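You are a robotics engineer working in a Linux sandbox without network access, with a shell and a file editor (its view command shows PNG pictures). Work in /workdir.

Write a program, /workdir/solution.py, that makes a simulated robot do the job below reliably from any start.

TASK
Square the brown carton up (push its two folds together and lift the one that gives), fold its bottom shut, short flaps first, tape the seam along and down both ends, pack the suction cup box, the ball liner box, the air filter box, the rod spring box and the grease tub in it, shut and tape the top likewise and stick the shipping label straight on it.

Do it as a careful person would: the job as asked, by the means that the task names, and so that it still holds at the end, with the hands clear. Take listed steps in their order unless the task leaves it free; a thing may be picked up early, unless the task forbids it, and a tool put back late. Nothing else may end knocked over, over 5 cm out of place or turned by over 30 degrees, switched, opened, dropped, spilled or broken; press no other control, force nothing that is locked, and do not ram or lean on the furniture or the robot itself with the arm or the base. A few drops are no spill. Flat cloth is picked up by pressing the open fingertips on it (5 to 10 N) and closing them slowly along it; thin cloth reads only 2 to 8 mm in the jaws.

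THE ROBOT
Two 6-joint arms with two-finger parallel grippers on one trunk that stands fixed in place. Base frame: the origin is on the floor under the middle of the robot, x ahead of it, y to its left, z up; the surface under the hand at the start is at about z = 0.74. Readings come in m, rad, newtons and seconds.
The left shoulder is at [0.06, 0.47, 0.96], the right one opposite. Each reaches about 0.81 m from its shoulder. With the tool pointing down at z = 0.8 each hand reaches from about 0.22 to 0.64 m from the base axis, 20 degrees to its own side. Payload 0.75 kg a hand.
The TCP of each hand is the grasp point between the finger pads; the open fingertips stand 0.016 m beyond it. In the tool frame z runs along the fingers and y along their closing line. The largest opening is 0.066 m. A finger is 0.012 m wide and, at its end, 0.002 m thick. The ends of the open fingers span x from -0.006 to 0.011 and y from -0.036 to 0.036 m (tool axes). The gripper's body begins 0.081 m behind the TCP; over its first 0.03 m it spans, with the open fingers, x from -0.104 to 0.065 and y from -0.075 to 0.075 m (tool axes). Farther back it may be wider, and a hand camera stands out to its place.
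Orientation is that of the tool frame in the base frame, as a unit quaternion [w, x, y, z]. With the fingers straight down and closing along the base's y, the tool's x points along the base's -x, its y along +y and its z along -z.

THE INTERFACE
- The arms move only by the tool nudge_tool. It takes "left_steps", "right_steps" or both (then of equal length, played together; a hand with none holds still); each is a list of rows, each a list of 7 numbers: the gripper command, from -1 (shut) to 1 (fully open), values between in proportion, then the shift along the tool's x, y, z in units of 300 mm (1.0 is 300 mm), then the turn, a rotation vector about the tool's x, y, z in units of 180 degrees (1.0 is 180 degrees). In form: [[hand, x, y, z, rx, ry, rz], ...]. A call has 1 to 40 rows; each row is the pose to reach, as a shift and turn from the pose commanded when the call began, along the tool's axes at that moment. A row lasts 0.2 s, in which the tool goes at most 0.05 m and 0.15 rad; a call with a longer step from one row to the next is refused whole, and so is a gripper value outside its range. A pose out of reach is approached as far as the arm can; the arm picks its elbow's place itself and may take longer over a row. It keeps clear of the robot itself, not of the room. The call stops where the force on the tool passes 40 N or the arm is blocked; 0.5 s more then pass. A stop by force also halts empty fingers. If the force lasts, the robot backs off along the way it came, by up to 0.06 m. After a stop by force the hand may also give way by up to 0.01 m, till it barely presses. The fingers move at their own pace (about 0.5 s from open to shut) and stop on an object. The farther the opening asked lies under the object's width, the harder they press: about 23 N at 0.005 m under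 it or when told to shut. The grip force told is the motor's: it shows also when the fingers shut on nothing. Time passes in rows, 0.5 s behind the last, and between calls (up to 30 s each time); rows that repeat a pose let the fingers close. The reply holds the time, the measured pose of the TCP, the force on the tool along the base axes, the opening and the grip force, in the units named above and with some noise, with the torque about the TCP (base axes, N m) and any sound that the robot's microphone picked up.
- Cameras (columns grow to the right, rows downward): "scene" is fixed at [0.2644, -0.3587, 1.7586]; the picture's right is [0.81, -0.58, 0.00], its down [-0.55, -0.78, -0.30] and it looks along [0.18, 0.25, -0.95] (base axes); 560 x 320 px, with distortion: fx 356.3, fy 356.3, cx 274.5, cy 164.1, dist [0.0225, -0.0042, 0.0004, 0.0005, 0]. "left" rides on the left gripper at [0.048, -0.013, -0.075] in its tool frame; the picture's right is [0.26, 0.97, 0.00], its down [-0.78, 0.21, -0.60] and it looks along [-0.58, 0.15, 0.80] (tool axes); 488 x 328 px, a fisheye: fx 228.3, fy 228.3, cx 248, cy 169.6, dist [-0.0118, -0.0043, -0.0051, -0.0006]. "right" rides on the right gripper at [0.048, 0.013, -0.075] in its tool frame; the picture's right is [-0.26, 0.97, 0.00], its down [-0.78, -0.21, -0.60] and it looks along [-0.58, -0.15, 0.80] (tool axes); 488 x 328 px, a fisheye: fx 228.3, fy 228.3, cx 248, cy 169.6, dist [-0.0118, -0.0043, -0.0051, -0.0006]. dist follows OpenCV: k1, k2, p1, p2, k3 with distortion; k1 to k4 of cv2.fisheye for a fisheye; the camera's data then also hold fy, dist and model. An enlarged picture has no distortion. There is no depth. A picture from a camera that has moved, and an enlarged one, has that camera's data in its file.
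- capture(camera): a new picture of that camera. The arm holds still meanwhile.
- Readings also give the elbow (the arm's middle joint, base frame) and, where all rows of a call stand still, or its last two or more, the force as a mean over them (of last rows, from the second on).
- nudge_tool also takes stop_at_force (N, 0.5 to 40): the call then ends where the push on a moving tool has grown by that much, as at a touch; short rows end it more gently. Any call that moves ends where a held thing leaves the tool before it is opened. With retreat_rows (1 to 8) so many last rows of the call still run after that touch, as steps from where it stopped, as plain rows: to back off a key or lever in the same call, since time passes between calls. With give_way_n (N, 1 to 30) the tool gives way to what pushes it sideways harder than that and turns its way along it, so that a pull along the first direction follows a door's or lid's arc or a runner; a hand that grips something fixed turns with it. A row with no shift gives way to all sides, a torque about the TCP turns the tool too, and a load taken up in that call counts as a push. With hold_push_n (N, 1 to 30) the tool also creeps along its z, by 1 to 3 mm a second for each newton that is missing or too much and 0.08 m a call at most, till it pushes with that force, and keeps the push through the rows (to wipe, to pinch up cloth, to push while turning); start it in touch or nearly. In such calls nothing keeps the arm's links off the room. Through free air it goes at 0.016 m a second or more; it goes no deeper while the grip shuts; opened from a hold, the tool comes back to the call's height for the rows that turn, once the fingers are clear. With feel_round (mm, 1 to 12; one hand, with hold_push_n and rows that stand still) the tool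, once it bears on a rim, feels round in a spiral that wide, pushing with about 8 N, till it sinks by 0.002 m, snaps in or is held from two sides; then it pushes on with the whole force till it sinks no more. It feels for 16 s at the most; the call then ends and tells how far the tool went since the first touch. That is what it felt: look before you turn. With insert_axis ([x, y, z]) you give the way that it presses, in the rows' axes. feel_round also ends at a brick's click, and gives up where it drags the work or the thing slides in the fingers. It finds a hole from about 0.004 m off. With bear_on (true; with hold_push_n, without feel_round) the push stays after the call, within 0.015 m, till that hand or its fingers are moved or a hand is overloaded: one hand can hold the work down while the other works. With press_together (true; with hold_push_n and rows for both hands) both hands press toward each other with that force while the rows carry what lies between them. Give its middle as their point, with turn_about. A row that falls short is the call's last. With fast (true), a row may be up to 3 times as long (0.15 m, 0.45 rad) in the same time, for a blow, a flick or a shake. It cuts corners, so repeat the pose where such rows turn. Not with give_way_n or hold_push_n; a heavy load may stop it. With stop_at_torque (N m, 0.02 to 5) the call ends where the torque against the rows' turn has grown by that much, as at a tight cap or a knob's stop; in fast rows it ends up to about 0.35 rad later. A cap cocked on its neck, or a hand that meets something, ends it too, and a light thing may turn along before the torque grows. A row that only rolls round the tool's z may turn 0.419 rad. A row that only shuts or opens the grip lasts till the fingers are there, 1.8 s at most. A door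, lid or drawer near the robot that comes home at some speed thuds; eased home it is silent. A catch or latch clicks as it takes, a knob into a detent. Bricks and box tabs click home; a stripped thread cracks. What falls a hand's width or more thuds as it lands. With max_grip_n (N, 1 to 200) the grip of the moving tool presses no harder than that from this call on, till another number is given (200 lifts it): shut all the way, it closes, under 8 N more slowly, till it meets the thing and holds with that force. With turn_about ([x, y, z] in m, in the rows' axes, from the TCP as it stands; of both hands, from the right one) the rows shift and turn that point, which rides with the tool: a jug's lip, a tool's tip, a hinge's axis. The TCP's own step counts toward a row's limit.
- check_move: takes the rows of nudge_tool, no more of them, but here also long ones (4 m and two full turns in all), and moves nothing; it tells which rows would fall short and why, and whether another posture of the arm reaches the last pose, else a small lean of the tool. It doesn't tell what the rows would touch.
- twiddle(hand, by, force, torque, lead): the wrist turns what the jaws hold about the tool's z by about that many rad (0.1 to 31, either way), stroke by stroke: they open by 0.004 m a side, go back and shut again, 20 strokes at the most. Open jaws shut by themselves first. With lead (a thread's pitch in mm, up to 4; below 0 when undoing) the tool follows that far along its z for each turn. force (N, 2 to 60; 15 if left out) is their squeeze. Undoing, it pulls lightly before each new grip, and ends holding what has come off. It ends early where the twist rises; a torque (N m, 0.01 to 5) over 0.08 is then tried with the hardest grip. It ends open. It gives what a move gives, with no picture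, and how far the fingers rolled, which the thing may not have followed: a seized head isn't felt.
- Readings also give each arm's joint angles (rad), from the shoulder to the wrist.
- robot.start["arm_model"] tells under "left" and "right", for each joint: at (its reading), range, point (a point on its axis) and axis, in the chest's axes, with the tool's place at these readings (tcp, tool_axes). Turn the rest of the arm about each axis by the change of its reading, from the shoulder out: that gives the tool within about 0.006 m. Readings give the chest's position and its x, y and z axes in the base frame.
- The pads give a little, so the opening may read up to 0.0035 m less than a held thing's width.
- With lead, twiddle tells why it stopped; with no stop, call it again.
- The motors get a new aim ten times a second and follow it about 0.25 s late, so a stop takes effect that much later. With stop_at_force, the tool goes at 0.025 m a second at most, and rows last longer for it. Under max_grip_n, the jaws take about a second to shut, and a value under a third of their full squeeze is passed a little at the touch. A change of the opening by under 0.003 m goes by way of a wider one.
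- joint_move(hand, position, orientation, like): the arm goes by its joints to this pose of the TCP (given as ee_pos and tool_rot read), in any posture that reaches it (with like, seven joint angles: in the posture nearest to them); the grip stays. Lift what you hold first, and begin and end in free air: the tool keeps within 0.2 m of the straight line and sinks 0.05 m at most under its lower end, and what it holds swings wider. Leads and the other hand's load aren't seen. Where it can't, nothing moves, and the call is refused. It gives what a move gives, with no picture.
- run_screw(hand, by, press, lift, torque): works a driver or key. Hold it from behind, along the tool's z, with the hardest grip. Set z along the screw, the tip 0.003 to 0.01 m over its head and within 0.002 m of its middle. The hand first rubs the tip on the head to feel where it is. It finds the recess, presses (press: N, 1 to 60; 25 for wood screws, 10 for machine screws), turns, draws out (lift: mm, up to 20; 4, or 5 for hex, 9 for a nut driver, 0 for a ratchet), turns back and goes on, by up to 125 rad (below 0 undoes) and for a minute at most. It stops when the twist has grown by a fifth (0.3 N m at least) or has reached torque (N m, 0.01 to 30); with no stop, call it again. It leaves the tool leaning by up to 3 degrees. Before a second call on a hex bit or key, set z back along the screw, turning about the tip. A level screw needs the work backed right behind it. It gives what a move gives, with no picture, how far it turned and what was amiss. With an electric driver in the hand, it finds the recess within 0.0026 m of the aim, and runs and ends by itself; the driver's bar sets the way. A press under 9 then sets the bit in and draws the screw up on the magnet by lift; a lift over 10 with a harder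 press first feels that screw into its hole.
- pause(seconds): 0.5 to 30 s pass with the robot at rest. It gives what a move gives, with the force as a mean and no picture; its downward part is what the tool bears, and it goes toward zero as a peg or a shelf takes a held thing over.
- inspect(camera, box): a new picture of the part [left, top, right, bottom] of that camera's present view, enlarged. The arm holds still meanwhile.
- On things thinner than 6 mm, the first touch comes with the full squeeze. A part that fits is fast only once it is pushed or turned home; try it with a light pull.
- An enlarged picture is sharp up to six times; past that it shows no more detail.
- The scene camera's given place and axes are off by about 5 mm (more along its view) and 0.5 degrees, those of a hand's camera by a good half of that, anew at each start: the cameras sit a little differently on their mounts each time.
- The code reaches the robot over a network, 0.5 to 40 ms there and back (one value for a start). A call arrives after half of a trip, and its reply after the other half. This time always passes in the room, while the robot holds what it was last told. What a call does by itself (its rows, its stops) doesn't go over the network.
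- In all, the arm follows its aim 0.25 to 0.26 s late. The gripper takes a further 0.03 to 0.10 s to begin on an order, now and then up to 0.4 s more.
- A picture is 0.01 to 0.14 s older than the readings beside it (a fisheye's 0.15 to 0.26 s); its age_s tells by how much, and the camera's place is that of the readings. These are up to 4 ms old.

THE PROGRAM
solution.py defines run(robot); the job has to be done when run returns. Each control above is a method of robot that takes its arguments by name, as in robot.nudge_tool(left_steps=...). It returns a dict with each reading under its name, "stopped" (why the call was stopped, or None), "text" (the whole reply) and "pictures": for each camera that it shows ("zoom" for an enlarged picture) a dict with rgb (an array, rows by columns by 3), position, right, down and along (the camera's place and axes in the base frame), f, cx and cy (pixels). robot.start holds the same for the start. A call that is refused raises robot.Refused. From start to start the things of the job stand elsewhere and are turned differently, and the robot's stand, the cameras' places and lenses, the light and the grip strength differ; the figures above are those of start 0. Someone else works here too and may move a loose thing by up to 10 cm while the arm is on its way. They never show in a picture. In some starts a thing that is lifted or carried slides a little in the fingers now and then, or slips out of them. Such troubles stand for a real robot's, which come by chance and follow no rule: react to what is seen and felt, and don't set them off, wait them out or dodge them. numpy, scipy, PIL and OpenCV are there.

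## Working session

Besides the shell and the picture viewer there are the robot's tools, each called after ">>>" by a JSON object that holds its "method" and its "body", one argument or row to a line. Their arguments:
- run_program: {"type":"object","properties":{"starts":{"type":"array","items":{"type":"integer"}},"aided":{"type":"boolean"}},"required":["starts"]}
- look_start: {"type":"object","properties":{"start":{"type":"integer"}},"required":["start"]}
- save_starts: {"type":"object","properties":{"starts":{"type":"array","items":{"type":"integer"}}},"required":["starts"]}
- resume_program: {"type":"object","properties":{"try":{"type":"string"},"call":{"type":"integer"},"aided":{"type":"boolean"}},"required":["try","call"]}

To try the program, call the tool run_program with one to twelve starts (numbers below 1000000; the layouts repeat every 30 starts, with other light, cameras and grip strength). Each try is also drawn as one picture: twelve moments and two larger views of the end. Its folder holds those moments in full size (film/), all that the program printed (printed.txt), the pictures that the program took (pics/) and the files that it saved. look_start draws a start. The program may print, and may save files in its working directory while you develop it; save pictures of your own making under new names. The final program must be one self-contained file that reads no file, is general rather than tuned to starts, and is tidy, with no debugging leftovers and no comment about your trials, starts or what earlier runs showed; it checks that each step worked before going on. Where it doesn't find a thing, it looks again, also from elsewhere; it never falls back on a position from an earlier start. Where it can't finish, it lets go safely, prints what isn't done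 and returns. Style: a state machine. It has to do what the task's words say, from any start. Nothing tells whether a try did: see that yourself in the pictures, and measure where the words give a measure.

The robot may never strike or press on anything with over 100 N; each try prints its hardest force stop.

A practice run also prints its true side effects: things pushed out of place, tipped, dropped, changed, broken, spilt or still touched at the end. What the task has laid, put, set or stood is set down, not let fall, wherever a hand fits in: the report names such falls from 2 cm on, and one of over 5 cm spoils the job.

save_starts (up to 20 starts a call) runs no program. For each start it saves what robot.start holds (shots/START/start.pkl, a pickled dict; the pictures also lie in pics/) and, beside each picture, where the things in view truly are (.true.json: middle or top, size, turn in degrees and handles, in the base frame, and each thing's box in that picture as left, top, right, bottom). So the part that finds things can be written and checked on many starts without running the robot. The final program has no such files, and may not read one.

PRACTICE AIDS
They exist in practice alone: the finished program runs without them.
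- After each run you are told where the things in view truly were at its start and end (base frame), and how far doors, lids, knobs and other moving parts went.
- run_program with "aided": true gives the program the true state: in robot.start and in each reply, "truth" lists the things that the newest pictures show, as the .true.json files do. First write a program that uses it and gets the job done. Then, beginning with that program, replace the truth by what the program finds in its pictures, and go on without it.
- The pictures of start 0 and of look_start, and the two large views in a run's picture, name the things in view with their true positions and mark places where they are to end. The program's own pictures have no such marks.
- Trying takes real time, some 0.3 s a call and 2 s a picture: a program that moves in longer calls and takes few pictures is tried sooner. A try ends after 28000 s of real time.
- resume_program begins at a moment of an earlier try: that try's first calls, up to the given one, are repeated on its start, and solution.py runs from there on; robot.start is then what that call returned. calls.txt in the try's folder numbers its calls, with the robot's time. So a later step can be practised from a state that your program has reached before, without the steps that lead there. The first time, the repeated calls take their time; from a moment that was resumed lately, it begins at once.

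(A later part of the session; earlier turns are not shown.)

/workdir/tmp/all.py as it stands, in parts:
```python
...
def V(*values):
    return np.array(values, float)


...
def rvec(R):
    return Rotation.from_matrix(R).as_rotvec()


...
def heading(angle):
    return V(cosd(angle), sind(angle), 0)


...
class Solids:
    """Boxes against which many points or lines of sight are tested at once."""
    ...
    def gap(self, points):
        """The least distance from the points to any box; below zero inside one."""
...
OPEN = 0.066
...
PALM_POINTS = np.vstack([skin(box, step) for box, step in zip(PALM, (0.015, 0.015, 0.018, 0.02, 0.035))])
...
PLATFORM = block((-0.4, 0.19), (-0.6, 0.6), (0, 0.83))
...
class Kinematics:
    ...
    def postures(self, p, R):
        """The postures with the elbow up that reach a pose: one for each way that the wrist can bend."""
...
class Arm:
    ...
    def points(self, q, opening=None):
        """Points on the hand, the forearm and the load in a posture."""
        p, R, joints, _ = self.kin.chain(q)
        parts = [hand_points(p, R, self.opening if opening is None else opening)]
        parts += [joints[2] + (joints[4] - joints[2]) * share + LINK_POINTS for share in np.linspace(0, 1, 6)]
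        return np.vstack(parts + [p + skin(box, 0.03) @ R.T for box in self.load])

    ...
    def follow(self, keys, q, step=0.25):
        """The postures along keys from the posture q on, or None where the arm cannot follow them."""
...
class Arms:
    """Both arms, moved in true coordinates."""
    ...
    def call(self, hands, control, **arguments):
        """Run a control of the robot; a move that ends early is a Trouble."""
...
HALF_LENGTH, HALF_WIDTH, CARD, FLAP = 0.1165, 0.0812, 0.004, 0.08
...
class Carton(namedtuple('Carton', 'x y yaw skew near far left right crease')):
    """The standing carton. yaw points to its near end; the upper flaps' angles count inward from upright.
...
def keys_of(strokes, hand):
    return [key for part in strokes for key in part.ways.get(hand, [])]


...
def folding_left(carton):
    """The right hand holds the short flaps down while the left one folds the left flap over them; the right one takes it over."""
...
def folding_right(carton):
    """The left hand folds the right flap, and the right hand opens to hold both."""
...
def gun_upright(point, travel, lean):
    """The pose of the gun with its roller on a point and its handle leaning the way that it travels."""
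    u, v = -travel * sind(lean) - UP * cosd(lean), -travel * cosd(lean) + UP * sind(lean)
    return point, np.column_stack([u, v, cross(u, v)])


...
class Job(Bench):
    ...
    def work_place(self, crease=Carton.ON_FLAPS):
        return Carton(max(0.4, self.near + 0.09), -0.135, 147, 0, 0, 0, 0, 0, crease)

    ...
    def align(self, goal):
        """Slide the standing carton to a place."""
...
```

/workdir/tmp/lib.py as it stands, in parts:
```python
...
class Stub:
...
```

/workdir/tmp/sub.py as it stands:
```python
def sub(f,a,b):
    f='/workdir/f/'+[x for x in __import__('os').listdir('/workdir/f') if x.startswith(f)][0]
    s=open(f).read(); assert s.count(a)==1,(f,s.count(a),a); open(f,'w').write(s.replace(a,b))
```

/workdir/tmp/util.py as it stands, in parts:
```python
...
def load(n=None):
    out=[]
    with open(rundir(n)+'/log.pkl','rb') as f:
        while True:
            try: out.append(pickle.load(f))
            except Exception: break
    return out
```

```bash
cd /workdir; cat f/d_vision.py
```

```text
# ---------------------------------------------------------------- pictures

# hue, its tolerance and the least strength, in the plane of log(red / green) and log(green / blue)
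TINTS = {'teal': (174, 14, 0.28), 'green': (142, 16, 0.25), 'blue': (235, 20, 0.3), 'red': (6, 20, 0.45),
         'yellow': (82, 11, 0.62), 'tape': (58, 24, 0.66), 'brown': (55, 24, 0.15)}
DEPTHS = V(0.0005, 0.001, 0.002, 0.004)[:, None, None]
BINS = 12


def ramp(value):
    return np.clip(value + 0.5, 0, 1).astype(np.float32)


def sample(image, uv):
    points = uv.reshape(-1, 2).astype(np.float32)
    padded = np.resize(points, (len(points) // 1000 + 1, 1000, 2)) if len(points) > 1000 else points[None]
    return cv2.remap(image, padded, None, cv2.INTER_LINEAR).ravel()[:len(points)].reshape(uv.shape[:-1])


class Picture:
    """A picture, the true place of its camera, and which pixels the arms leave free."""

    def __init__(self, data, turn, shift, blockers=()):
        self.data, self.size = data, V(*data['rgb'].shape[1::-1])
        self.focal, self.middle = V(data['f'], data.get('fy', data['f'])), V(data['cx'], data['cy'])
        self.fisheye, self.dist = data.get('model') == 'fisheye', data.get('dist', np.zeros(5))
        self.place(turn, shift)
        self.rgb = cv2.GaussianBlur(data['rgb'].astype(np.float32), (0, 0), 0.7)
        log = np.log(self.rgb + 8)
        self.colour = np.dstack([log.mean(2), log[..., 0] - log[..., 1], log[..., 1] - log[..., 2]])
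        self.free, self.cache = np.ones(log.shape[:2], np.float32), {}
        if blockers:
            grid = np.dstack(np.meshgrid(*[np.linspace(0, n, int(n / 5)) for n in self.size]))
            hidden = Solids(blockers).hide(self.eye + 1.5 * self.rays(grid).reshape(-1, 3), self.eye, 0.003)
            self.free = cv2.resize(1 - hidden.reshape(grid.shape[:2]).astype(np.float32), log.shape[1::-1])
        if self.fisheye:
            self.free *= cv2.erode(ramp(self.rgb.max(2) - 8), np.ones((7, 7)))
        self.free[:3] = self.free[-3:] = self.free[:, :3] = self.free[:, -3:] = 0

    def place(self, turn, shift):
        self.eye = self.data['position'] + shift
        self.axes = turn @ np.column_stack([self.data[name] for name in ('right', 'down', 'along')])

    def stretch(self, r):
        k = self.dist
        return 1 + r * r * (k[0] + r * r * (k[1] + r * r * (k[2] + r * r * k[3] if self.fisheye else k[4])))

    def project(self, points):
        local = (points - self.eye) @ self.axes
        side = np.linalg.norm(local[..., :2], axis=-1, keepdims=True) + 1e-12
        r = np.arctan2(side, local[..., 2:]) if self.fisheye else side / np.maximum(local[..., 2:], 1e-3)
        return self.middle + self.focal * local[..., :2] / side * r * self.stretch(np.minimum(r, 1.5))

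    def rays(self, uv):
        plane = (uv - self.middle) / self.focal
        r = seen = np.linalg.norm(plane, axis=-1, keepdims=True) + 1e-12
        for _ in range(6):
            r = seen / self.stretch(np.minimum(r, 1.5))
        angle = r if self.fisheye else np.arctan(r)
        return np.concatenate([plane / seen * np.sin(angle), np.cos(angle)], -1) @ self.axes.T

    def on_plane(self, uv, z):
        ray = self.rays(uv)
        return self.eye + ray * (z - self.eye[2]) / ray[..., 2:]

    def tint(self, name):
        """How far each pixel has a colour, from 0 to 1."""
        if name not in self.cache:
            light, a, b = self.colour.transpose(2, 0, 1)
            strength = np.hypot(a, b)
            if name == 'dark':
                level = ramp((48 - self.rgb.max(2) + 0.65 * self.rgb.min(2)) / 36)
            elif name == 'white':
                level = ramp((light - 4.85) / 0.5) * ramp((0.2 - strength) / 0.1)
            else:
                hue, tolerance, least = TINTS[name]
                level = ramp((tolerance - abs(wrap(np.degrees(np.arctan2(b, a)) - hue))) / 8) * ramp((strength - least) / 0.2)
            if name not in ('dark', 'brown'):
                filled = np.zeros_like(level)
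                for contour in cv2.findContours((level > 0.4).astype(np.uint8), cv2.RETR_EXTERNAL, cv2.CHAIN_APPROX_SIMPLE)[0]:
                    hull = cv2.convexHull(contour)
                    if cv2.contourArea(contour) > 0.55 * cv2.contourArea(hull) > 0:
                        cv2.fillConvexPoly(filled, hull, 1.0)
                level = np.maximum(level, cv2.erode(filled, np.ones((3, 3))))
            self.cache[name] = level
        return self.cache[name]

    def blobs(self, tint, z):
        """The patches of a colour, laid on a level plane: middle and area."""
        mask = cv2.morphologyEx((self.tint(tint) * self.free > 0.5).astype(np.uint8), cv2.MORPH_CLOSE, np.ones((3, 3)))
        found = []
        for contour in cv2.findContours(mask, cv2.RETR_EXTERNAL, cv2.CHAIN_APPROX_SIMPLE)[0]:
            if cv2.contourArea(contour) > 20 and self.rays(contour[:, 0])[:, 2].max() < -0.2:
                moments = cv2.moments(cv2.convexHull(self.on_plane(contour[:, 0], z)[:, :2].astype(np.float32) * 1000))
                found.append((V(moments['m10'], moments['m01']) / moments['m00'] / 1000, moments['m00'] / 1e6))
        return found

    def outline(self, vertices, loose=0):
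        """Points on a convex body's outline, and outward steps of one metre; not between the last loose vertices."""
        uv = self.project(vertices)
        first = cv2.convexHull(uv.astype(np.float32), returnPoints=False)[:, 0]
        second = np.roll(first, -1)
        side = uv[second] - uv[first]
        ends = np.r_[0, np.cumsum(np.linalg.norm(side, axis=1) * (np.minimum(first, second) < len(uv) - loose))]
        marks = (np.arange(72) + 0.5) / 72 * ends[-1]
        n = np.searchsorted(ends, marks) - 1
        points = uv[first[n]] + side[n] * ((marks - ends[n]) / np.diff(ends)[n])[:, None]
        normals = side[n, ::-1] * V(1, -1) / np.linalg.norm(side[n], axis=1, keepdims=True)
        return points, normals * self.focal[0] / norm(vertices.mean(0) - self.eye)

    def contrast(self, tint, points, normals):
        """For points of an outline: by how much more the colour shows inside than outside, and whether they are in view."""
        level, free = self.tint(tint), sample(self.free, points)
        steps = DEPTHS.reshape(-1, *[1] * points.ndim) * normals
        return (sample(level, points - steps) - sample(level, points + steps)).mean(0) * free, free

    def match(self, tint, vertices):
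        """How well a body of one colour fits, and how much of its outline is in view."""
        points, normals = self.outline(vertices)
        contrast, free = self.contrast(tint, points, normals)
        step = normals / norm(normals[0])
        inner, outer = (cv2.remap(self.colour, (points + s * step).astype(np.float32)[None], None, cv2.INTER_LINEAR)[0] for s in (-1, 1))
        sharp = np.linalg.norm(inner - outer, axis=1) * sample(self.tint(tint), points - 4 * step) * free
        return (contrast + np.sqrt(sharp)).mean() / 1.6, free.mean()

    def edges(self, blur):
        """For each direction across it, how much of an edge runs through each pixel, from 0 to 1."""
        if blur not in self.cache:
            smooth = cv2.GaussianBlur(self.colour * np.float32([1, 4, 3]), (0, 0), blur)
            gx, gy = (cv2.Sobel(smooth, cv2.CV_32F, *order) * (blur + 0.7) / 8 for order in ((1, 0), (0, 1)))
            xx, xy, yy = (gx * gx).sum(2), (gx * gy).sum(2), (gy * gy).sum(2)
            free = self.free * (1 - cv2.dilate(cv2.erode(ramp((self.tint('dark') - 0.6) * 5) * ramp(
                (0.2 - np.hypot(self.colour[..., 1], self.colour[..., 2])) / 0.05), np.ones((5, 5))), np.ones((11, 11))))
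            layers = []
            for c, s, _ in map(heading, np.arange(BINS) * 180 / BINS):
                across = np.maximum(c * c * xx + 2 * c * s * xy + s * s * yy, 0)
                strength = np.maximum(np.sqrt(across) - 1.5 * np.sqrt(np.maximum(xx + yy - across, 0)), 0)
                layers.append(strength / (strength + 0.04) * free)
            self.cache[blur] = np.vstack(layers).astype(np.float32)
        return self.cache[blur]

    def support(self, points, runs, blur, shifts=None):
        """How much of an edge shows at points of lines that run a given way; with shifts, for each of them."""
        uv = self.project(points)
        run = self.project(points + 0.001 * runs) - uv
        layer = np.round((np.arctan2(run[:, 1], run[:, 0]) / math.pi + 0.5) * BINS) % BINS
        if shifts is not None:
            uv = uv + sum(shifts[:, n, None, None] * (self.project(points + 0.01 * axis) - uv) / 0.01
                          for n, axis in enumerate((AHEAD, LEFT)))
        return sample(self.edges(blur), np.clip(uv, 0, self.size - 1) + layer[:, None] * V(0, self.size[1]))


def climb(score, start, steps, scales=(4, 2, 1, 0.5, 0.25)):
    """The nearest peak of a score."""
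    x = np.array(start, float)
    best = score(x)
    for scale in scales:
        for _ in range(8):
            before = best
            for step in np.vstack([np.diag(steps), -np.diag(steps)]) * scale:
                if step.any() and (value := score(x + step)) > best:
                    x, best = x + step, value
            if best == before:
                break
    return x


def grid(reach, step):
    line = np.arange(-reach, reach + step / 2, step)
    return np.dstack(np.meshgrid(line, line)).reshape(-1, 2)


# ---------------------------------------------------------------- finding things

def fit_room(picture):
    """The table's near edge, its left edge, and boxes for the table, the wall and what else stands there for good."""
    def plan(image, xs, ys):
        """An image laid on the table, with no value where it is hidden."""
        uv = picture.project(np.stack(np.meshgrid(xs, ys, [TABLE], indexing='ij'), -1)[:, :, 0])
        return np.ma.masked_where(sample(picture.free, uv) < 0.9, sample(image, uv))

    def edge(line, rows):
        """Where wood begins along a line."""
        level = np.ma.median(rows, axis=1)
        steps = [level[n:n + 4].mean() - level[n - 4:n].mean() for n in range(4, len(line) - 4)]
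        return line[4 + np.argmax([step or 0 for step in steps])]

    wood = picture.colour[..., 1] + picture.colour[..., 2]
    xs, ys = np.arange(0.17, 0.42, 0.005), np.arange(0.42, -0.05, -0.005)
    left = edge(ys, plan(wood, np.arange(0.4, 0.9, 0.01), ys).T)
    near = edge(xs, plan(wood, xs, left - np.arange(0.02, 0.85, 0.01)))
    xs, ys = np.arange(0.56, 0.95, 0.005), left - np.arange(0.2, 0.84, 0.01)
    bare = plan(wood, xs, ys)
    pale = (bare < np.ma.median(bare[:12]) / 2).filled(False) & (plan(picture.colour[..., 0], xs, ys) > 4.5).filled(False)
    sheet = cv2.morphologyEx(pale.astype(np.uint8), cv2.MORPH_OPEN, np.ones((3, 3)))
    fronts = np.column_stack([xs[sheet.argmax(0)], ys])[sheet.any(0)]
    room = [PLATFORM, block((near, 1.2), (left - 0.935, left), (0, TABLE)), block((near, 1.2), (left + 0.005, 1), (0, 0.81)),
            block((-0.5, 1.2), (left - 1.2, left - 0.935), (0, 2))]
    lines = [(np.abs(fronts @ heading(yaw)[:2] - away) < 0.008, yaw, away)
             for yaw in range(-20, 21, 2) for away in np.arange(0.5, 0.9, 0.004)]
    on_line, yaw, away = max(lines, key=lambda line: line[0].sum())
    if on_line.sum() >= 12:
        span = fronts[on_line] @ heading(yaw + 90)[:2]
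        axes = rotz(yaw) @ rot(LEFT, -BOARD_SLOPE)
        foot = heading(yaw) * away + heading(yaw + 90) * (span.min() + span.max()) / 2 + UP * TABLE
        room.append(Box(foot + axes @ V(0.2, 0, -0.04), axes, V(0.205, np.ptp(span) / 2 + 0.04, 0.045)))
    return near, left, room


def fit_good(picture, good, floor=TABLE):
    """The good's box, or None where it is not plainly seen."""
    def match(x):
        return picture.match(good.tint, good_shape(good, good_box(good, *x, floor)))

    found = []
    for middle, area in picture.blobs(good.tint, floor + good.size[2] / 1500):
        if 0.35 < area / (good.size[0] * good.size[1] / 1e6) < 2.8:
            yaw = max(range(0, 180, 10), key=lambda angle: match((*middle, angle))[0])
            x = climb(lambda x: match(x)[0], (*middle, yaw), V(0.001, 0.001, 0 if good == TUB else 2))
            score, seen = match(x)
            if seen > 0.55 and score > 0.4 * seen:
                found.append((score, tuple(x)))
    return good_box(good, *max(found)[1], floor) if found else None


def fit_label(picture):
    """The label on its feeder as a flat box whose x points away from the free end, or None."""
    def box(x):
        return Box(V(x[0], x[1], LABEL_Z), rotz(x[2]), LABEL_HALF)

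    def score(x):
        return picture.match('white', corners(box(x)))[0]

    found = []
    for middle, area in picture.blobs('white', LABEL_Z):
        if 0.5 < area / (4 * LABEL_HALF[0] * LABEL_HALF[1]) < 1.6:
            yaw = max(range(-90, 90, 5), key=lambda angle: score((*middle, angle)))
            found.append(climb(score, (*middle, yaw), V(0.001, 0.001, 1)))
    best = max(found, key=score, default=None)
    return box(best) if found and score(best) > 0.35 else None


def gun_match(pictures, p, R):
    return sum(picture.match(tint, p + shape @ R.T)[0] for picture in pictures for tint, shape in GUN_LOOKS)


def fit_gun(picture):
    """The pose of the tape gun as it lies on the table, or None."""
    def pose(x):
        return V(x[0], x[1], GUN_Z) - rotz(x[2]) @ ROLL, rotz(x[2])

    def score(x):
        return gun_match([picture], *pose(x))

    found = []
    for middle, area in picture.blobs('red', GUN_Z + 0.026):
        if 0.0025 < area < 0.006:
            yaw = max(range(-90, 90, 3), key=lambda angle: score((*middle, angle)))
            found.append(climb(score, (*middle, yaw), V(0.001, 0.001, 0.5)))
    best = max(found, key=score, default=None)
    return pose(best) if found and score(best) > 1.3 else None


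def box_lines(boxes, eye, hiders=None):
    """Points on the long edges of thin boxes that show from the eye, and the way that each edge runs."""
    points, runs = [], []
    for box in boxes:
        for axis, other in ((0, 2), (2, 0)):
            line = np.linspace(-1, 1, int(box.half[axis] / 0.004) + 3)[1:-1, None] * box.half[axis] * box.axes[:, axis]
            for s, t in itertools.product((1, -1), repeat=2):
                points.append(box.centre + line + s * box.half[1] * box.axes[:, 1] + t * box.half[other] * box.axes[:, other])
                runs.append(np.broadcast_to(box.axes[:, axis], line.shape))
    points, runs = np.vstack(points), np.vstack(runs)
    shown = ~Solids(hiders or boxes).hide(points, eye, -0.0004)
    return points[shown], runs[shown]


def flat_lines(tube):
    """The outline of the flat carton and the slots between its flaps."""
    length, half = 2 * FLAT_HALF[0], FLAT_HALF[1]
    lines = [((0, -0.05), (0, 0.05)), ((length, -0.05), (length, 0.05))]
    for s in (1, -1):
        lines += [((x, s * 0.055), (x, s * (half - 0.006))) for x in (0.003, 0.158, 0.164, length - 0.003)]
        lines += [((0.005, s * (half - 0.002)), (0.155, s * (half - 0.002))), ((0.168, s * half), (length - 0.005, s * half))]
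    axes = rotz(tube.yaw)[:, :2]
    parts = [np.linspace(a, b, int(math.dist(a, b) / 0.006)) @ axes.T for a, b in lines]
    return (tube.fold + UP * 0.0085 + np.vstack(parts),
            np.vstack([np.broadcast_to(unit(part[-1] - part[0]), part.shape) for part in parts]))


def search(picture, guesses, lines, reach, blur=2.0):
    """Among these shapes, each shifted over the table by up to reach, the one whose edges show best."""
    shifts, found = grid(reach, 0.002 * blur if reach > 0.1 else 0.003), []
    for guess in guesses:
        scores = (picture.support(*lines(guess), blur, shifts) - 0.1).sum(1)
        dx, dy = shifts[scores.argmax()]
        found.append((scores.max(), guess._replace(x=guess.x + dx, y=guess.y + dy)))
    return [shape for _, shape in sorted(found, reverse=True)]


def refine(picture, shape, lines, steps, scales=(2, 1, 0.4)):
    """The nearest fit of a shape's edges, its score, and the mean support of the edges that are in view."""
    def score(x):
        return (picture.support(*lines(type(shape)(*x)), 0.9) - 0.1).sum()

    shape = type(shape)(*climb(score, shape, steps, scales).tolist())
    points, runs = lines(shape)
    seen = sample(picture.free, picture.project(points)).sum()
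    return score(shape), picture.support(points, runs, 0.9).sum() / max(seen, 0.4 * len(points)), shape


def fit_flat(picture, middle, reach, yaws):
    """The flat carton, sought round a place, or None."""
    guesses = [Tube(*(middle - heading(yaw) * FLAT_HALF[0])[:2], yaw, 2) for yaw in yaws]
    found = search(picture, guesses, flat_lines, reach, 3.0 if reach > 0.1 else 2.0)[:3]
    _, quality, tube = max(refine(picture, guess, flat_lines, V(0.001, 0.001, 0.3, 0), (4, 2, 1, 0.4)) for guess in found)
    return tube if quality > 0.3 else None


def fit_tube(picture, guess):
    """The opened carton as it lies, or None."""
    def lines(tube):
        return box_lines(tube.boxes(), picture.eye)

    guesses = [guess._replace(yaw=guess.yaw + turn, angle=angle) for turn in range(-16, 17, 2) for angle in (60, 70, 76, 82, 88)]
    found = search(picture, guesses, lines, 0.06)[:4]
    _, quality, tube = max(refine(picture, tube, lines, V(0.001, 0.001, 0.4, 1)) for tube in found)
    return tube if quality > 0.25 else None


def fit_carton(picture, guess, flaps, reach=0.03, turn=12):
    """The standing carton near a guess, or None; flaps gives the range of angles for each flap that is to be measured."""
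    def lines(carton):
        return box_lines(carton.boxes(), picture.eye)

    def with_flaps(carton):
        for side, (low, high) in flaps.items():
            def score(option, side=side):
                points, runs = box_lines([option.flap(side)], picture.eye, option.boxes())
                return (picture.support(points, runs, 0.9) - 0.15).sum() if len(points) else 0

            carton = max((carton._replace(**{side: angle}) for angle in np.arange(low, high + 1, 2.0)), key=score)
        return carton

    guesses = [guess._replace(yaw=guess.yaw + angle) for angle in np.arange(-turn, turn + 1, 1.5)]
    steps = V(0.001, 0.001, 0.4, 0.7, *[1.5 * (side in flaps) for side in SIDES], 0)
    fits = [refine(picture, with_flaps(carton), lines, steps) for carton in search(picture, guesses, lines, reach)[:2]]
    carton = search(picture, [max(fits)[2]], lines, 0.012)[0]
    _, quality, carton = max(fits + [refine(picture, with_flaps(carton), lines, steps)])
    return carton if quality > 0.22 else None


def finger_shape(p, R, width, side):
    """The last 25 mm of a finger; the last four points are where it is cut off."""
    sections = [(x, side * (width / 2 + y), z) for xs, ys, z in (((-0.0013, 0.0057), (0, 0.002), 0.0163),
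                                                                ((-0.0098, 0.0147), (0.002, 0.011), -0.009)) for x in xs for y in ys]
    return p + np.array(sections) @ R.T


def find_fingers(picture, p, R, width, reach):
    """Where the two fingertips show in a picture: (place in the tool frame, pixel) for each that is plainly seen."""
    outlines = [picture.outline(finger_shape(p, R, width, side), loose=4) for side in (1, -1)]
    scale = norm(outlines[0][1][0])

    def best(parts, shifts):
        scores = sum(picture.contrast('dark', points + shifts[:, None], normals)[0].mean(1) for points, normals in parts)
        return shifts[scores.argmax()], scores.max()

    common, _ = best(outlines, grid(reach, 0.001) * scale)
    found = []
    for side, outline in zip((1, -1), outlines):
        shift, _ = best([outline], common + grid(0.005, 0.0005) * scale)
        shift, score = best([outline], shift + grid(0.0005, 0.000125) * scale)
        tip = V(0.002, side * width / 2, 0.012)
        if score > 0.35:
            found.append((tip, picture.project(p + R @ tip) + shift))
    return found


def solve_errors(arms, sights, touches):
    """The scene camera's turn and shift and both arms' joint offsets, from fingertips seen and the table touched."""
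    def pose(x, hand, angles):
        return arms[hand].kin.pose(angles + x[6:].reshape(2, 6)[HANDS.index(hand)])

    def misfit(x):
        out = [x / np.r_[[0.007] * 3, 0.005, 0.005, 0.009, np.tile([0.012, 0.012, 0.012, 0.035, 0.035, 0.035], 2)] * 0.7]
        for hand, angles, picture, fingers in sights:
            p, R = pose(x, hand, angles)
            picture.place(rmat(x[:3]), x[3:6])
            out += [(picture.project(p + R @ tip) - uv) * norm(p - picture.eye) / picture.focal[0] / 0.0008 for tip, uv in fingers]
        for hand, angles in touches:
            p, R = pose(x, hand, angles)
            out.append([(hand_points(p, R, 0)[:, 2].min() + 0.0005 - TABLE) / 0.0006])
        return np.concatenate(out)

    result = least_squares(misfit, np.zeros(18), loss='soft_l1', x_scale=0.01, max_nfev=40)
    return result.x, float(np.median(np.abs(misfit(result.x)[18:]))) * 0.0008
```

```bash
cd /workdir; cat tmp/fake.py tmp/lib.py tmp/sub.py tmp/util.py; ls; ls runs | tail -3
```

```text
"""kinematic dry run with a perfect robot and perfect eyes: python3 tmp/fake.py START.."""
import sys,os
os.environ['OMP_NUM_THREADS']=os.environ['OPENBLAS_NUM_THREADS']='1'
from lib import *
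import traceback
cv2.setNumThreads(1)
LAY=pickle.load(open('/workdir/tmp/LAY.pkl','rb'))
VERB=os.environ.get('V')
class Fake:
    class Refused(Exception): pass
    def __init__(s,n):
        s.start=pickle.load(open(f'/workdir/shots/{n}/start.pkl','rb')); s.r=dict(s.start,stopped=None,text='heard: rip, rip'); s.a={h:Arm(h,s.start) for h in HANDS}; s.t=0; s.worst={}
    def set(s,h,p,R,like=None):
        a=s.a[h]; a.told=(p,R); q=a.kin.nearest(p,R,a.angles if like is None else like)
        if q is None: s.note('unreach',h,-0.001); return
        q=q+SAG*a.kin.gravity(q); a.angles=q; p,R=a.kin.pose(q); p=p.copy(); p[2]+=max(0,0.74-(p+R@TIP)[2])
        s.r=dict(s.r); s.r[h+'_ee_pos']=p.tolist(); s.r[h+'_tool_rot']=np.roll(Rotation.from_matrix(R).as_quat(),1).tolist(); s.r[h+'_joint angles']=np.insert(q,2,0).tolist()
    def note(s,what,h,g):
        k=(s.job.state+('T' if s.job.turned else ''),what,h[0]); s.worst[k]=min(s.worst.get(k,1),g)
    def watch(s,h):
        J=s.job; arm=J.arms[h]; q=s.a[h].angles; P=arm.points(q); o=OTHER[h]
        for nm,B in (('room',[b for b in J.room if b is not J.room[1]]),('arm',J.arms[o].boxes(s.a[o].angles)),('goods',list(J.goods.values())),('gun',placed(GUN_BOXES,*J.gun) if J.gun and J.state not in('take_gun','tape') else []),('feeder',placed([FEEDER],*J.label[:2]) if J.label else [])):
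            if B and (g:=Solids(B).gap(P))<0.004 and not(nm=='goods' and J.state in('pack','make_room') and g>-0.004): s.note(nm,h,g)
        if arm.load and P[:,2].min()<TABLE+0.002 and J.state=='tape' and arm.goal[0][1]>-0.35: s.note('table',h,P[:,2].min()-TABLE)
        if abs(q[4])<0.12: s.note('singular',h,abs(q[4])/100)
    def joint_move(s,hand,position,orientation,like):
        s.set(hand,np.array(position),Rotation.from_quat(np.roll(orientation,-1)).as_matrix(),np.delete(like,2)); s.t+=2; return s.r
    def nudge_tool(s,**k):
        told={h:s.a[h].told for h in HANDS}; n=max(len(v) for v in k.values()); s.t+=0.2*n+0.5
        for h,rows in k.items():
            d=np.diff(np.vstack([np.zeros(7),rows]),axis=0)
            if np.linalg.norm(d[:,1:4],axis=1).max()*0.3>0.05 or np.linalg.norm(d[:,4:],axis=1).max()*np.pi>0.15: s.note('longrow',h,0)
        for i in range(n):
            for h in HANDS:
                if h+'_steps' in k:
                    r=np.array(k[h+'_steps'][i]); p0,R0=told[h]; s.set(h,p0+R0@r[1:4]*0.3,R0@rmat(r[4:]*np.pi)); s.r[h+'_grip_width']=(r[0]+1)/2*OPEN
                    if i%3==2 or i==n-1: s.watch(h)
        return s.r
    def inspect(s,**k): s.t+=0.5; return {'pictures':{'zoom':s.start['pictures']['scene']}}
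class Dry(Job):
    TRIES=1
    def shown(s,*a,**k): return s.view
    def seek(s,name,fit,boxes,free=HANDS,allowed=0.03):
        s.look(outline_of(boxes),0.03,free,allowed)
        if name=='flat carton': return s.tube or Tube(*s.L['flat'])
        if name=='opened carton': return s.tube
        if name=='carton': return s.carton
        if name=='tape gun': return s.gun or s.L['gun']
        if name=='label': x,y,w=s.L['label']; return Box(V(x,y,LABEL_Z),rotz(w),LABEL_HALF)
        g=[g for g in GOODS if g.name==name][0]; return s.goods.get(g) or good_box(g,*s.L['goods'][name])
    def learn(s,*a): return 0
    def has_moved(s,*a): return False
    def check_held(s,*a): pass
    def check_gun(s): pass
    def let_go(s): pass
    def shift(s,good,hand,grasp,goal):
        s.log.append(f'{good.tint}:{hand[0]}{grasp.lean}/{grasp.roll}'); super().shift(good,hand,grasp,goal)
    def slide_flat(s):
        if s.flat_goal!=s.tube: s.log.append(f'slide{np.round((s.flat_goal.middle-s.tube.middle)[:2]*100).astype(int)}{s.flat_goal.yaw-s.tube.yaw:.0f}')
        return super().slide_flat()
STATES=['survey','show_fingers','touch_table','make_room','slide_flat','square_up','stand_up','fold_short','fold_long','take_gun','tape','turn_over','spread','pack','gather','take_label','lay_label']
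def timed(name,f):
    def g(s):
        s.state=name; t=time.time()
        try: return f(s)
        finally: s.cpu[name]=s.cpu.get(name,0)+time.time()-t
    return g
for nm in STATES:
    if hasattr(Dry,nm): setattr(Dry,nm,timed(nm,getattr(Dry,nm)))
fit_good=lambda *a:None
fit_seat=lambda *a:DROOPED
def dry(n,state='survey'):
    global fit_room
    L=LAY[n]; room=[Box(*b) for b in (LAY[4] if n in (12,14) else L)['room']]; left={7:0.28}.get(n,L['left'])
    if n==7: room[:4]=[Box(*b) for b in LAY[6]['room'][:4]]
    fit_room=lambda p:(L['near'],left,room)
    F=Fake(n); J=Dry(F); J.L=L; J.log=[]; J.cpu={}; F.job=J; J.state='x'
    print(f'--- {n}',end=' ',flush=True)
    try: J.run(state)
    except Exception: traceback.print_exc()
    print('   t',round(F.t),' '.join(J.log),'| cpu',{k:round(v) for k,v in J.cpu.items() if v>3}, round(sum(J.cpu.values())))
    if F.worst: print('   ',' '.join(f"{'.'.join(k)}={v*1000:.0f}" for k,v in F.worst.items()),flush=True)
    return J
if __name__=='__main__':
    for n in sys.argv[1:]: dry(int(n))
import sys,glob,time,pickle; sys.path.insert(0,'/workdir/tmp')
from util import load,rundir
exec(compile(''.join(open(f).read() for f in sorted(glob.glob('/workdir/f/[a-y]_*.py'))),'/workdir/tmp/all.py','exec'))
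open('/workdir/tmp/all.py','w').write(''.join(open(f).read() for f in sorted(glob.glob('/workdir/f/[a-y]_*.py'))))
np.set_printoptions(precision=3,suppress=True,linewidth=200)
class Stub:
    def __init__(s,st): s.start=st
def draw(pic,P,col=(0,255,0),im=None):
    im=pic.data['rgb'][...,::-1].copy() if im is None else im
    for u,v in (pic.project(P) if P.shape[1]==3 else P): cv2.circle(im,(int(round(u)),int(round(v))),1,col,-1)
    return im
def mont(ims,cols=3,size=(560,320)):
    ims=[cv2.resize(i,size) for i in ims]
    while len(ims)%cols: ims.append(ims[0]*0)
    cv2.imwrite('/workdir/tmp/a.png',np.vstack([np.hstack(ims[i:i+cols]) for i in range(0,len(ims),cols)]))
def sub(f,a,b):
    f='/workdir/f/'+[x for x in __import__('os').listdir('/workdir/f') if x.startswith(f)][0]
    s=open(f).read(); assert s.count(a)==1,(f,s.count(a),a); open(f,'w').write(s.replace(a,b))
import sys,pickle,glob,os
sys.path.insert(0,'/workdir/dev'); sys.path.insert(0,'/workdir/tmp')
def rundir(n=None):
    if n is None: return sorted(glob.glob('/workdir/runs/*'),key=lambda d:(int(os.path.basename(d).split('_')[0]),d))[-1]
    return glob.glob(f'/workdir/runs/{int(n):03d}_*')[0] if str(n).isdigit() else n
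def load(n=None):
    out=[]
    with open(rundir(n)+'/log.pkl','rb') as f:
        while True:
            try: out.append(pickle.load(f))
            except Exception: break
    return out
__pycache__
dev
f
pics
runs
shots
solution.py
start0
tmp
062_start21
062_start23
062_start9
```

```bash
cd /workdir/tmp; cat > p1.py <<'E'
from sub import sub
sub('g_','''for x, y, yaw, lean in itertools.product((0.5, 0.58), (-0.42, -0.34, -0.26), (130, 150), (50, 70)):
            p, R = gun_upright(V(x, y, 0.96), heading(yaw), lean)''','''for x, y, z, yaw, lean in itertools.product((0.44, 0.52), (-0.44, -0.36, -0.28), (0.9, 0.97), (130, 160), (30, 50, 70)):
            p, R = gun_upright(V(x, y, z), heading(yaw), lean)''')
E
python3 p1.py; sed -i 's/s.note(.longrow.,h,0)/s.note("longrow",h,0); print("LONG",s.job.state,h,len(rows),(np.linalg.norm(d[:,1:4],axis=1)*300).round(),(np.linalg.norm(d[:,4:],axis=1)*np.pi).round(2))/' fake.py; timeout 300 python3 fake.py 9 2>&1 | cut -c1-400
```

```text
--- 9 LONG tape right_steps 39 [12.  8.  7.  7.  5.  5.  4.  4.  3.  3.  3.  2.  2.  3.  3.  3.  3.  4.  4.  5.  5.  5.  6.  6.  7.  8.  8.  9.  9.  9.  9. 10. 10. 10. 11. 11. 12. 12. 12.] [0.11 0.1  0.1  0.1  0.1  0.1  0.1  0.1  0.1  0.1  0.1  0.1  0.1  0.1  0.1  0.1  0.1  0.1  0.1  0.1  0.1  0.1  0.1  0.1  0.1  0.1  0.1  0.1  0.1  0.1  0.1  6.19 0.1  0.1  0.1  0.1  0.1  0.1  0.1 ]
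LONG tape right_steps 39 [28. 15. 15. 15. 15. 15. 15. 15. 15. 15. 15. 15. 15. 15. 15. 15. 15. 15. 15. 15. 15. 15. 15. 14. 14. 14. 14. 14. 14. 14. 14. 14. 14. 14. 13. 13. 13. 13. 13.] [0.11 0.1  0.1  0.1  0.1  0.1  0.1  0.1  0.1  0.1  0.1  0.1  0.1  0.1  0.1  0.1  0.1  0.1  0.1  0.1  0.1  0.1  0.1  0.1  0.1  0.1  0.1  0.1  0.1  0.1  0.11 0.11 6.19 0.11 0.11 0.11 0.11 0.11 0.11]
LONG pack right_steps 40 [11.  9.  9.  9.  9. 10. 10. 10. 10. 10. 10. 10. 10. 10. 10. 10. 10. 10. 10. 10. 10. 11. 11. 11. 11. 11. 11. 11. 11. 11. 11. 11. 11. 11. 11. 11. 11. 11. 11. 11.] [0.1  0.1  0.1  0.1  0.1  0.1  0.1  0.1  0.1  0.1  0.1  0.1  0.1  0.1  0.1  0.1  0.1  0.1  0.1  0.1  0.1  0.1  0.1  0.1  0.1  0.1  0.1  0.1  0.1  0.11 0.11 0.11 6.19 0.11 0.11 0.11 0.11 0.11 0.11
 0.11]
LONG pack right_steps 40 [9. 5. 5. 5. 5. 5. 5. 5. 5. 5. 5. 4. 4. 4. 4. 4. 4. 4. 4. 4. 4. 4. 4. 4. 4. 4. 4. 4. 4. 4. 4. 4. 4. 4. 4. 4. 4. 4. 4. 4.] [0.11 0.1  0.1  0.1  0.1  0.1  0.1  0.1  0.1  0.1  0.1  0.1  0.1  0.1  0.1  0.1  0.1  0.1  0.1  0.1  0.1  0.1  0.1  0.1  0.1  0.1  0.1  0.1  0.1  0.1  0.1  6.19 0.1  0.1  0.1  0.1  0.1  0.1  0.1
 0.1 ]
LONG tape right_steps 40 [10.  7.  6.  6.  5.  5.  5.  5.  5.  5.  5.  5.  5.  5.  5.  5.  5.  6.  6.  7.  7.  7.  8.  8.  8.  9.  9.  9.  9. 10. 10. 10. 11. 11. 11. 12. 12. 12. 12. 12.] [0.1  0.1  0.1  0.1  0.1  0.1  0.1  0.1  0.1  0.1  0.1  0.1  0.1  0.1  0.1  0.1  0.1  0.1  0.1  0.1  0.1  0.1  0.1  0.1  0.1  0.1  0.1  0.1  0.1  0.1  0.1  0.1  6.19 0.1  0.1  0.1  0.1  0.1  0.1
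 0.1 ]
LONG tape right_steps 39 [18. 16. 13. 13. 13. 13. 12. 12. 12. 12. 12. 12. 12. 12. 12. 12. 12. 12. 12. 12. 12. 12. 12. 11. 11. 11. 11. 11. 11. 11. 11. 11. 11. 11. 11. 11. 11. 11. 11.] [0.11 0.1  0.1  0.1  0.1  0.1  0.1  0.1  0.1  0.1  0.1  0.1  0.1  0.1  0.1  0.1  0.1  0.1  0.1  0.1  0.1  0.1  0.1  0.1  0.1  0.1  0.1  0.1  0.1  0.1  0.1  6.19 0.1  0.1  0.1  0.1  0.1  0.1  0.1 ]
The carton is packed, taped and labelled.
   t 1034 slide[-2 -2]15 teal:l0/0 green:l0/0 blue:l-15/0 red:l0/0 yellow:l0/0 | cpu {'show_fingers': 3, 'tape': 5, 'pack': 10} 29
    tape.longrow.r=0 packT.goods.l=-19 packT.goods.r=-19 packT.longrow.r=0 fold_longT.room.l=-28 tapeT.longrow.r=0 tapeT.room.r=1
```

```bash
cd /workdir/tmp; cat > p1.py <<'E'
from sub import sub
sub('b_','''        for first in range(0, len(phases), 40):
            rows = {}
            for hand, plan in plans.items():
                arm, part = self[hand], plan[first:first + 40]
                p0, R0 = arm.told
                rows[hand + '_steps'] = [[min(1.0, 2 * opening / OPEN - 1), *((p - p0) @ R0 / 0.3).tolist(),
                                          *(rvec(R0.T @ R) / math.pi).tolist()] for (p, R), opening, _ in part]
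            for hand, plan in plans.items():
                self[hand].opening = plan[first:first + 40][-1][1]
            self.call(plans, 'nudge_tool', **rows)
            for hand, plan in plans.items():
                self[hand].told, _, self[hand].aim = plan[first:first + 40][-1]
''','''        while any(plans.values()):
            rows = {hand: self[hand].rows(plan[:40]) for hand, plan in plans.items()}
            count = min(map(len, rows.values()))
            for hand, plan in plans.items():
                self[hand].opening = plan[count - 1][1]
            self.call(plans, 'nudge_tool', **{hand + '_steps': part[:count] for hand, part in rows.items()})
            for hand, plan in plans.items():
                self[hand].told, _, self[hand].aim = plan[count - 1]
                del plan[:count]
''')
sub('b_','''    @property
    def pose(self):
        (p, R), (p0''','''    def rows(self, plan):
        """The rows of one call for a plan, as far as they turn the tool by less than half a turn."""
        p0, R0 = self.told
        rows = ([min(1.0, 2 * opening / OPEN - 1), *((p - p0) @ R0 / 0.3).tolist(), *(rvec(R0.T @ R) / math.pi).tolist()]
                for (p, R), opening, _ in plan)
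        return list(itertools.takewhile(lambda row: math.hypot(*row[4:]) < 0.9, rows))

    @property
    def pose(self):
        (p, R), (p0''')
E
python3 p1.py
cat > t1.py <<'E'
from lib import *
st=pickle.load(open('/workdir/shots/9/start.pkl','rb')); A=Arms(Stub(st))
for x,y,yaw in ((0.40,-0.135,147),(0.43,-0.135,147),(0.40,-0.135,135),(0.42,-0.135,135),(0.42,-0.135,128),(0.42,-0.1,128)):
  c=Carton(x,y,yaw,0,68,68,-12,-12,0.846)
  ks=keys_of(folding_left(c)+folding_right(c),'left'); arm=A.left
  for q0 in arm.kin.postures(*ks[0][:2]):
    way=arm.follow(ks,q0)
    if way is None: print(x,y,yaw,'no',q0[4]); continue
    S=Solids([PLATFORM]); g=[S.gap(arm.points(q,0)) for q in way]; i=int(np.argmin(g)); P=arm.points(way[i],0); j=np.argmin([S.gap(p[None]) for p in P])
    print(x,y,yaw,'q5',round(q0[4],2),'ease',round(min(map(arm.kin.ease,way)),2),'gap',round(g[i],3),i,len(ks),j,len(PALM_POINTS),P[j],(P[j]-arm.kin.pose(way[i])[0])@arm.kin.pose(way[i])[1])
E
timeout 100 python3 t1.py
```

```text
0.4 -0.135 147 no 0.6228244757210584
0.4 -0.135 147 q5 -0.62 ease 0.19 gap -0.028 16 33 0 322 [ 0.162 -0.056  0.8  ] [-0.019 -0.075 -0.1  ]
0.43 -0.135 147 no 0.5646273846366044
0.43 -0.135 147 q5 -0.56 ease 0.18 gap 0.001 14 33 309 322 [ 0.19  -0.005  0.831] [ 0.03  -0.032 -0.165]
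0.4 -0.135 135 q5 -0.43 ease 0.28 gap -0.006 16 33 0 322 [ 0.184 -0.009  0.8  ] [-0.019 -0.075 -0.1  ]
0.42 -0.135 135 q5 -0.41 ease 0.25 gap 0.004 14 33 308 322 [0.182 0.053 0.834] [ 0.03  -0.032 -0.197]
0.42 -0.135 128 no 0.41005403129864276
0.42 -0.135 128 q5 -0.41 ease 0.22 gap 0.007 14 33 307 322 [0.179 0.096 0.837] [ 0.03  -0.032 -0.23 ]
0.42 -0.1 128 no 0.46483511281114237
0.42 -0.1 128 q5 -0.46 ease 0.28 gap 0.007 14 33 307 322 [0.179 0.131 0.837] [ 0.03  -0.032 -0.23 ]
```

```bash
cd /workdir/tmp; cat > p1.py <<'E'
from sub import sub
sub('g_','''    def work_place(self, crease=Carton.ON_FLAPS):
        return Carton(max(0.4, self.near + 0.09), -0.135, 147, 0, 0, 0, 0, 0, crease)

    def standing_place(self):
        return self.work_place()._replace(x=max(0.41, self.near + 0.11), y=-0.115, yaw=102)

    def packing_place(self):
        return self.work_place(Carton.ON_BOTTOM)._replace(x=max(0.41, self.near + 0.1), y=-0.155, yaw=128)
''','''    def standing_place(self):
        return Carton(max(0.41, self.near + 0.11), -0.115, 102, 0, 0, 0, 0, 0, Carton.ON_FLAPS)

    def closing_place(self, top):
        return self.standing_place()._replace(x=0.43 if top else max(0.4, self.near + 0.09), y=-0.135, yaw=144 if top else 147)

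    def packing_place(self):
        return Carton(max(0.41, self.near + 0.1), -0.155, 128, 0, 0, 0, 0, 0, Carton.ON_BOTTOM)
''')
sub('g_','(self.work_place(), HALF_WIDTH + 0.035)','(self.closing_place(False), HALF_WIDTH + 0.035)')
sub('g_','self.align(self.work_place())','self.align(self.closing_place(self.turned))')
E
python3 p1.py; sed -i 's/P=arm.points(q); o=/P=arm.points(q,max(arm.opening,0.05) if J.state in("pack","make_room") else None); o=/' fake.py
(timeout 560 python3 fake.py 0 1 2 3 4 5 6 7 8 9 10 11 12 13 14 > o1.txt 2>&1 &) ; (timeout 560 python3 fake.py 15 16 17 18 19 20 21 22 23 24 25 26 27 28 29 > o2.txt 2>&1 &) ; echo
```

```text
(no output)
```

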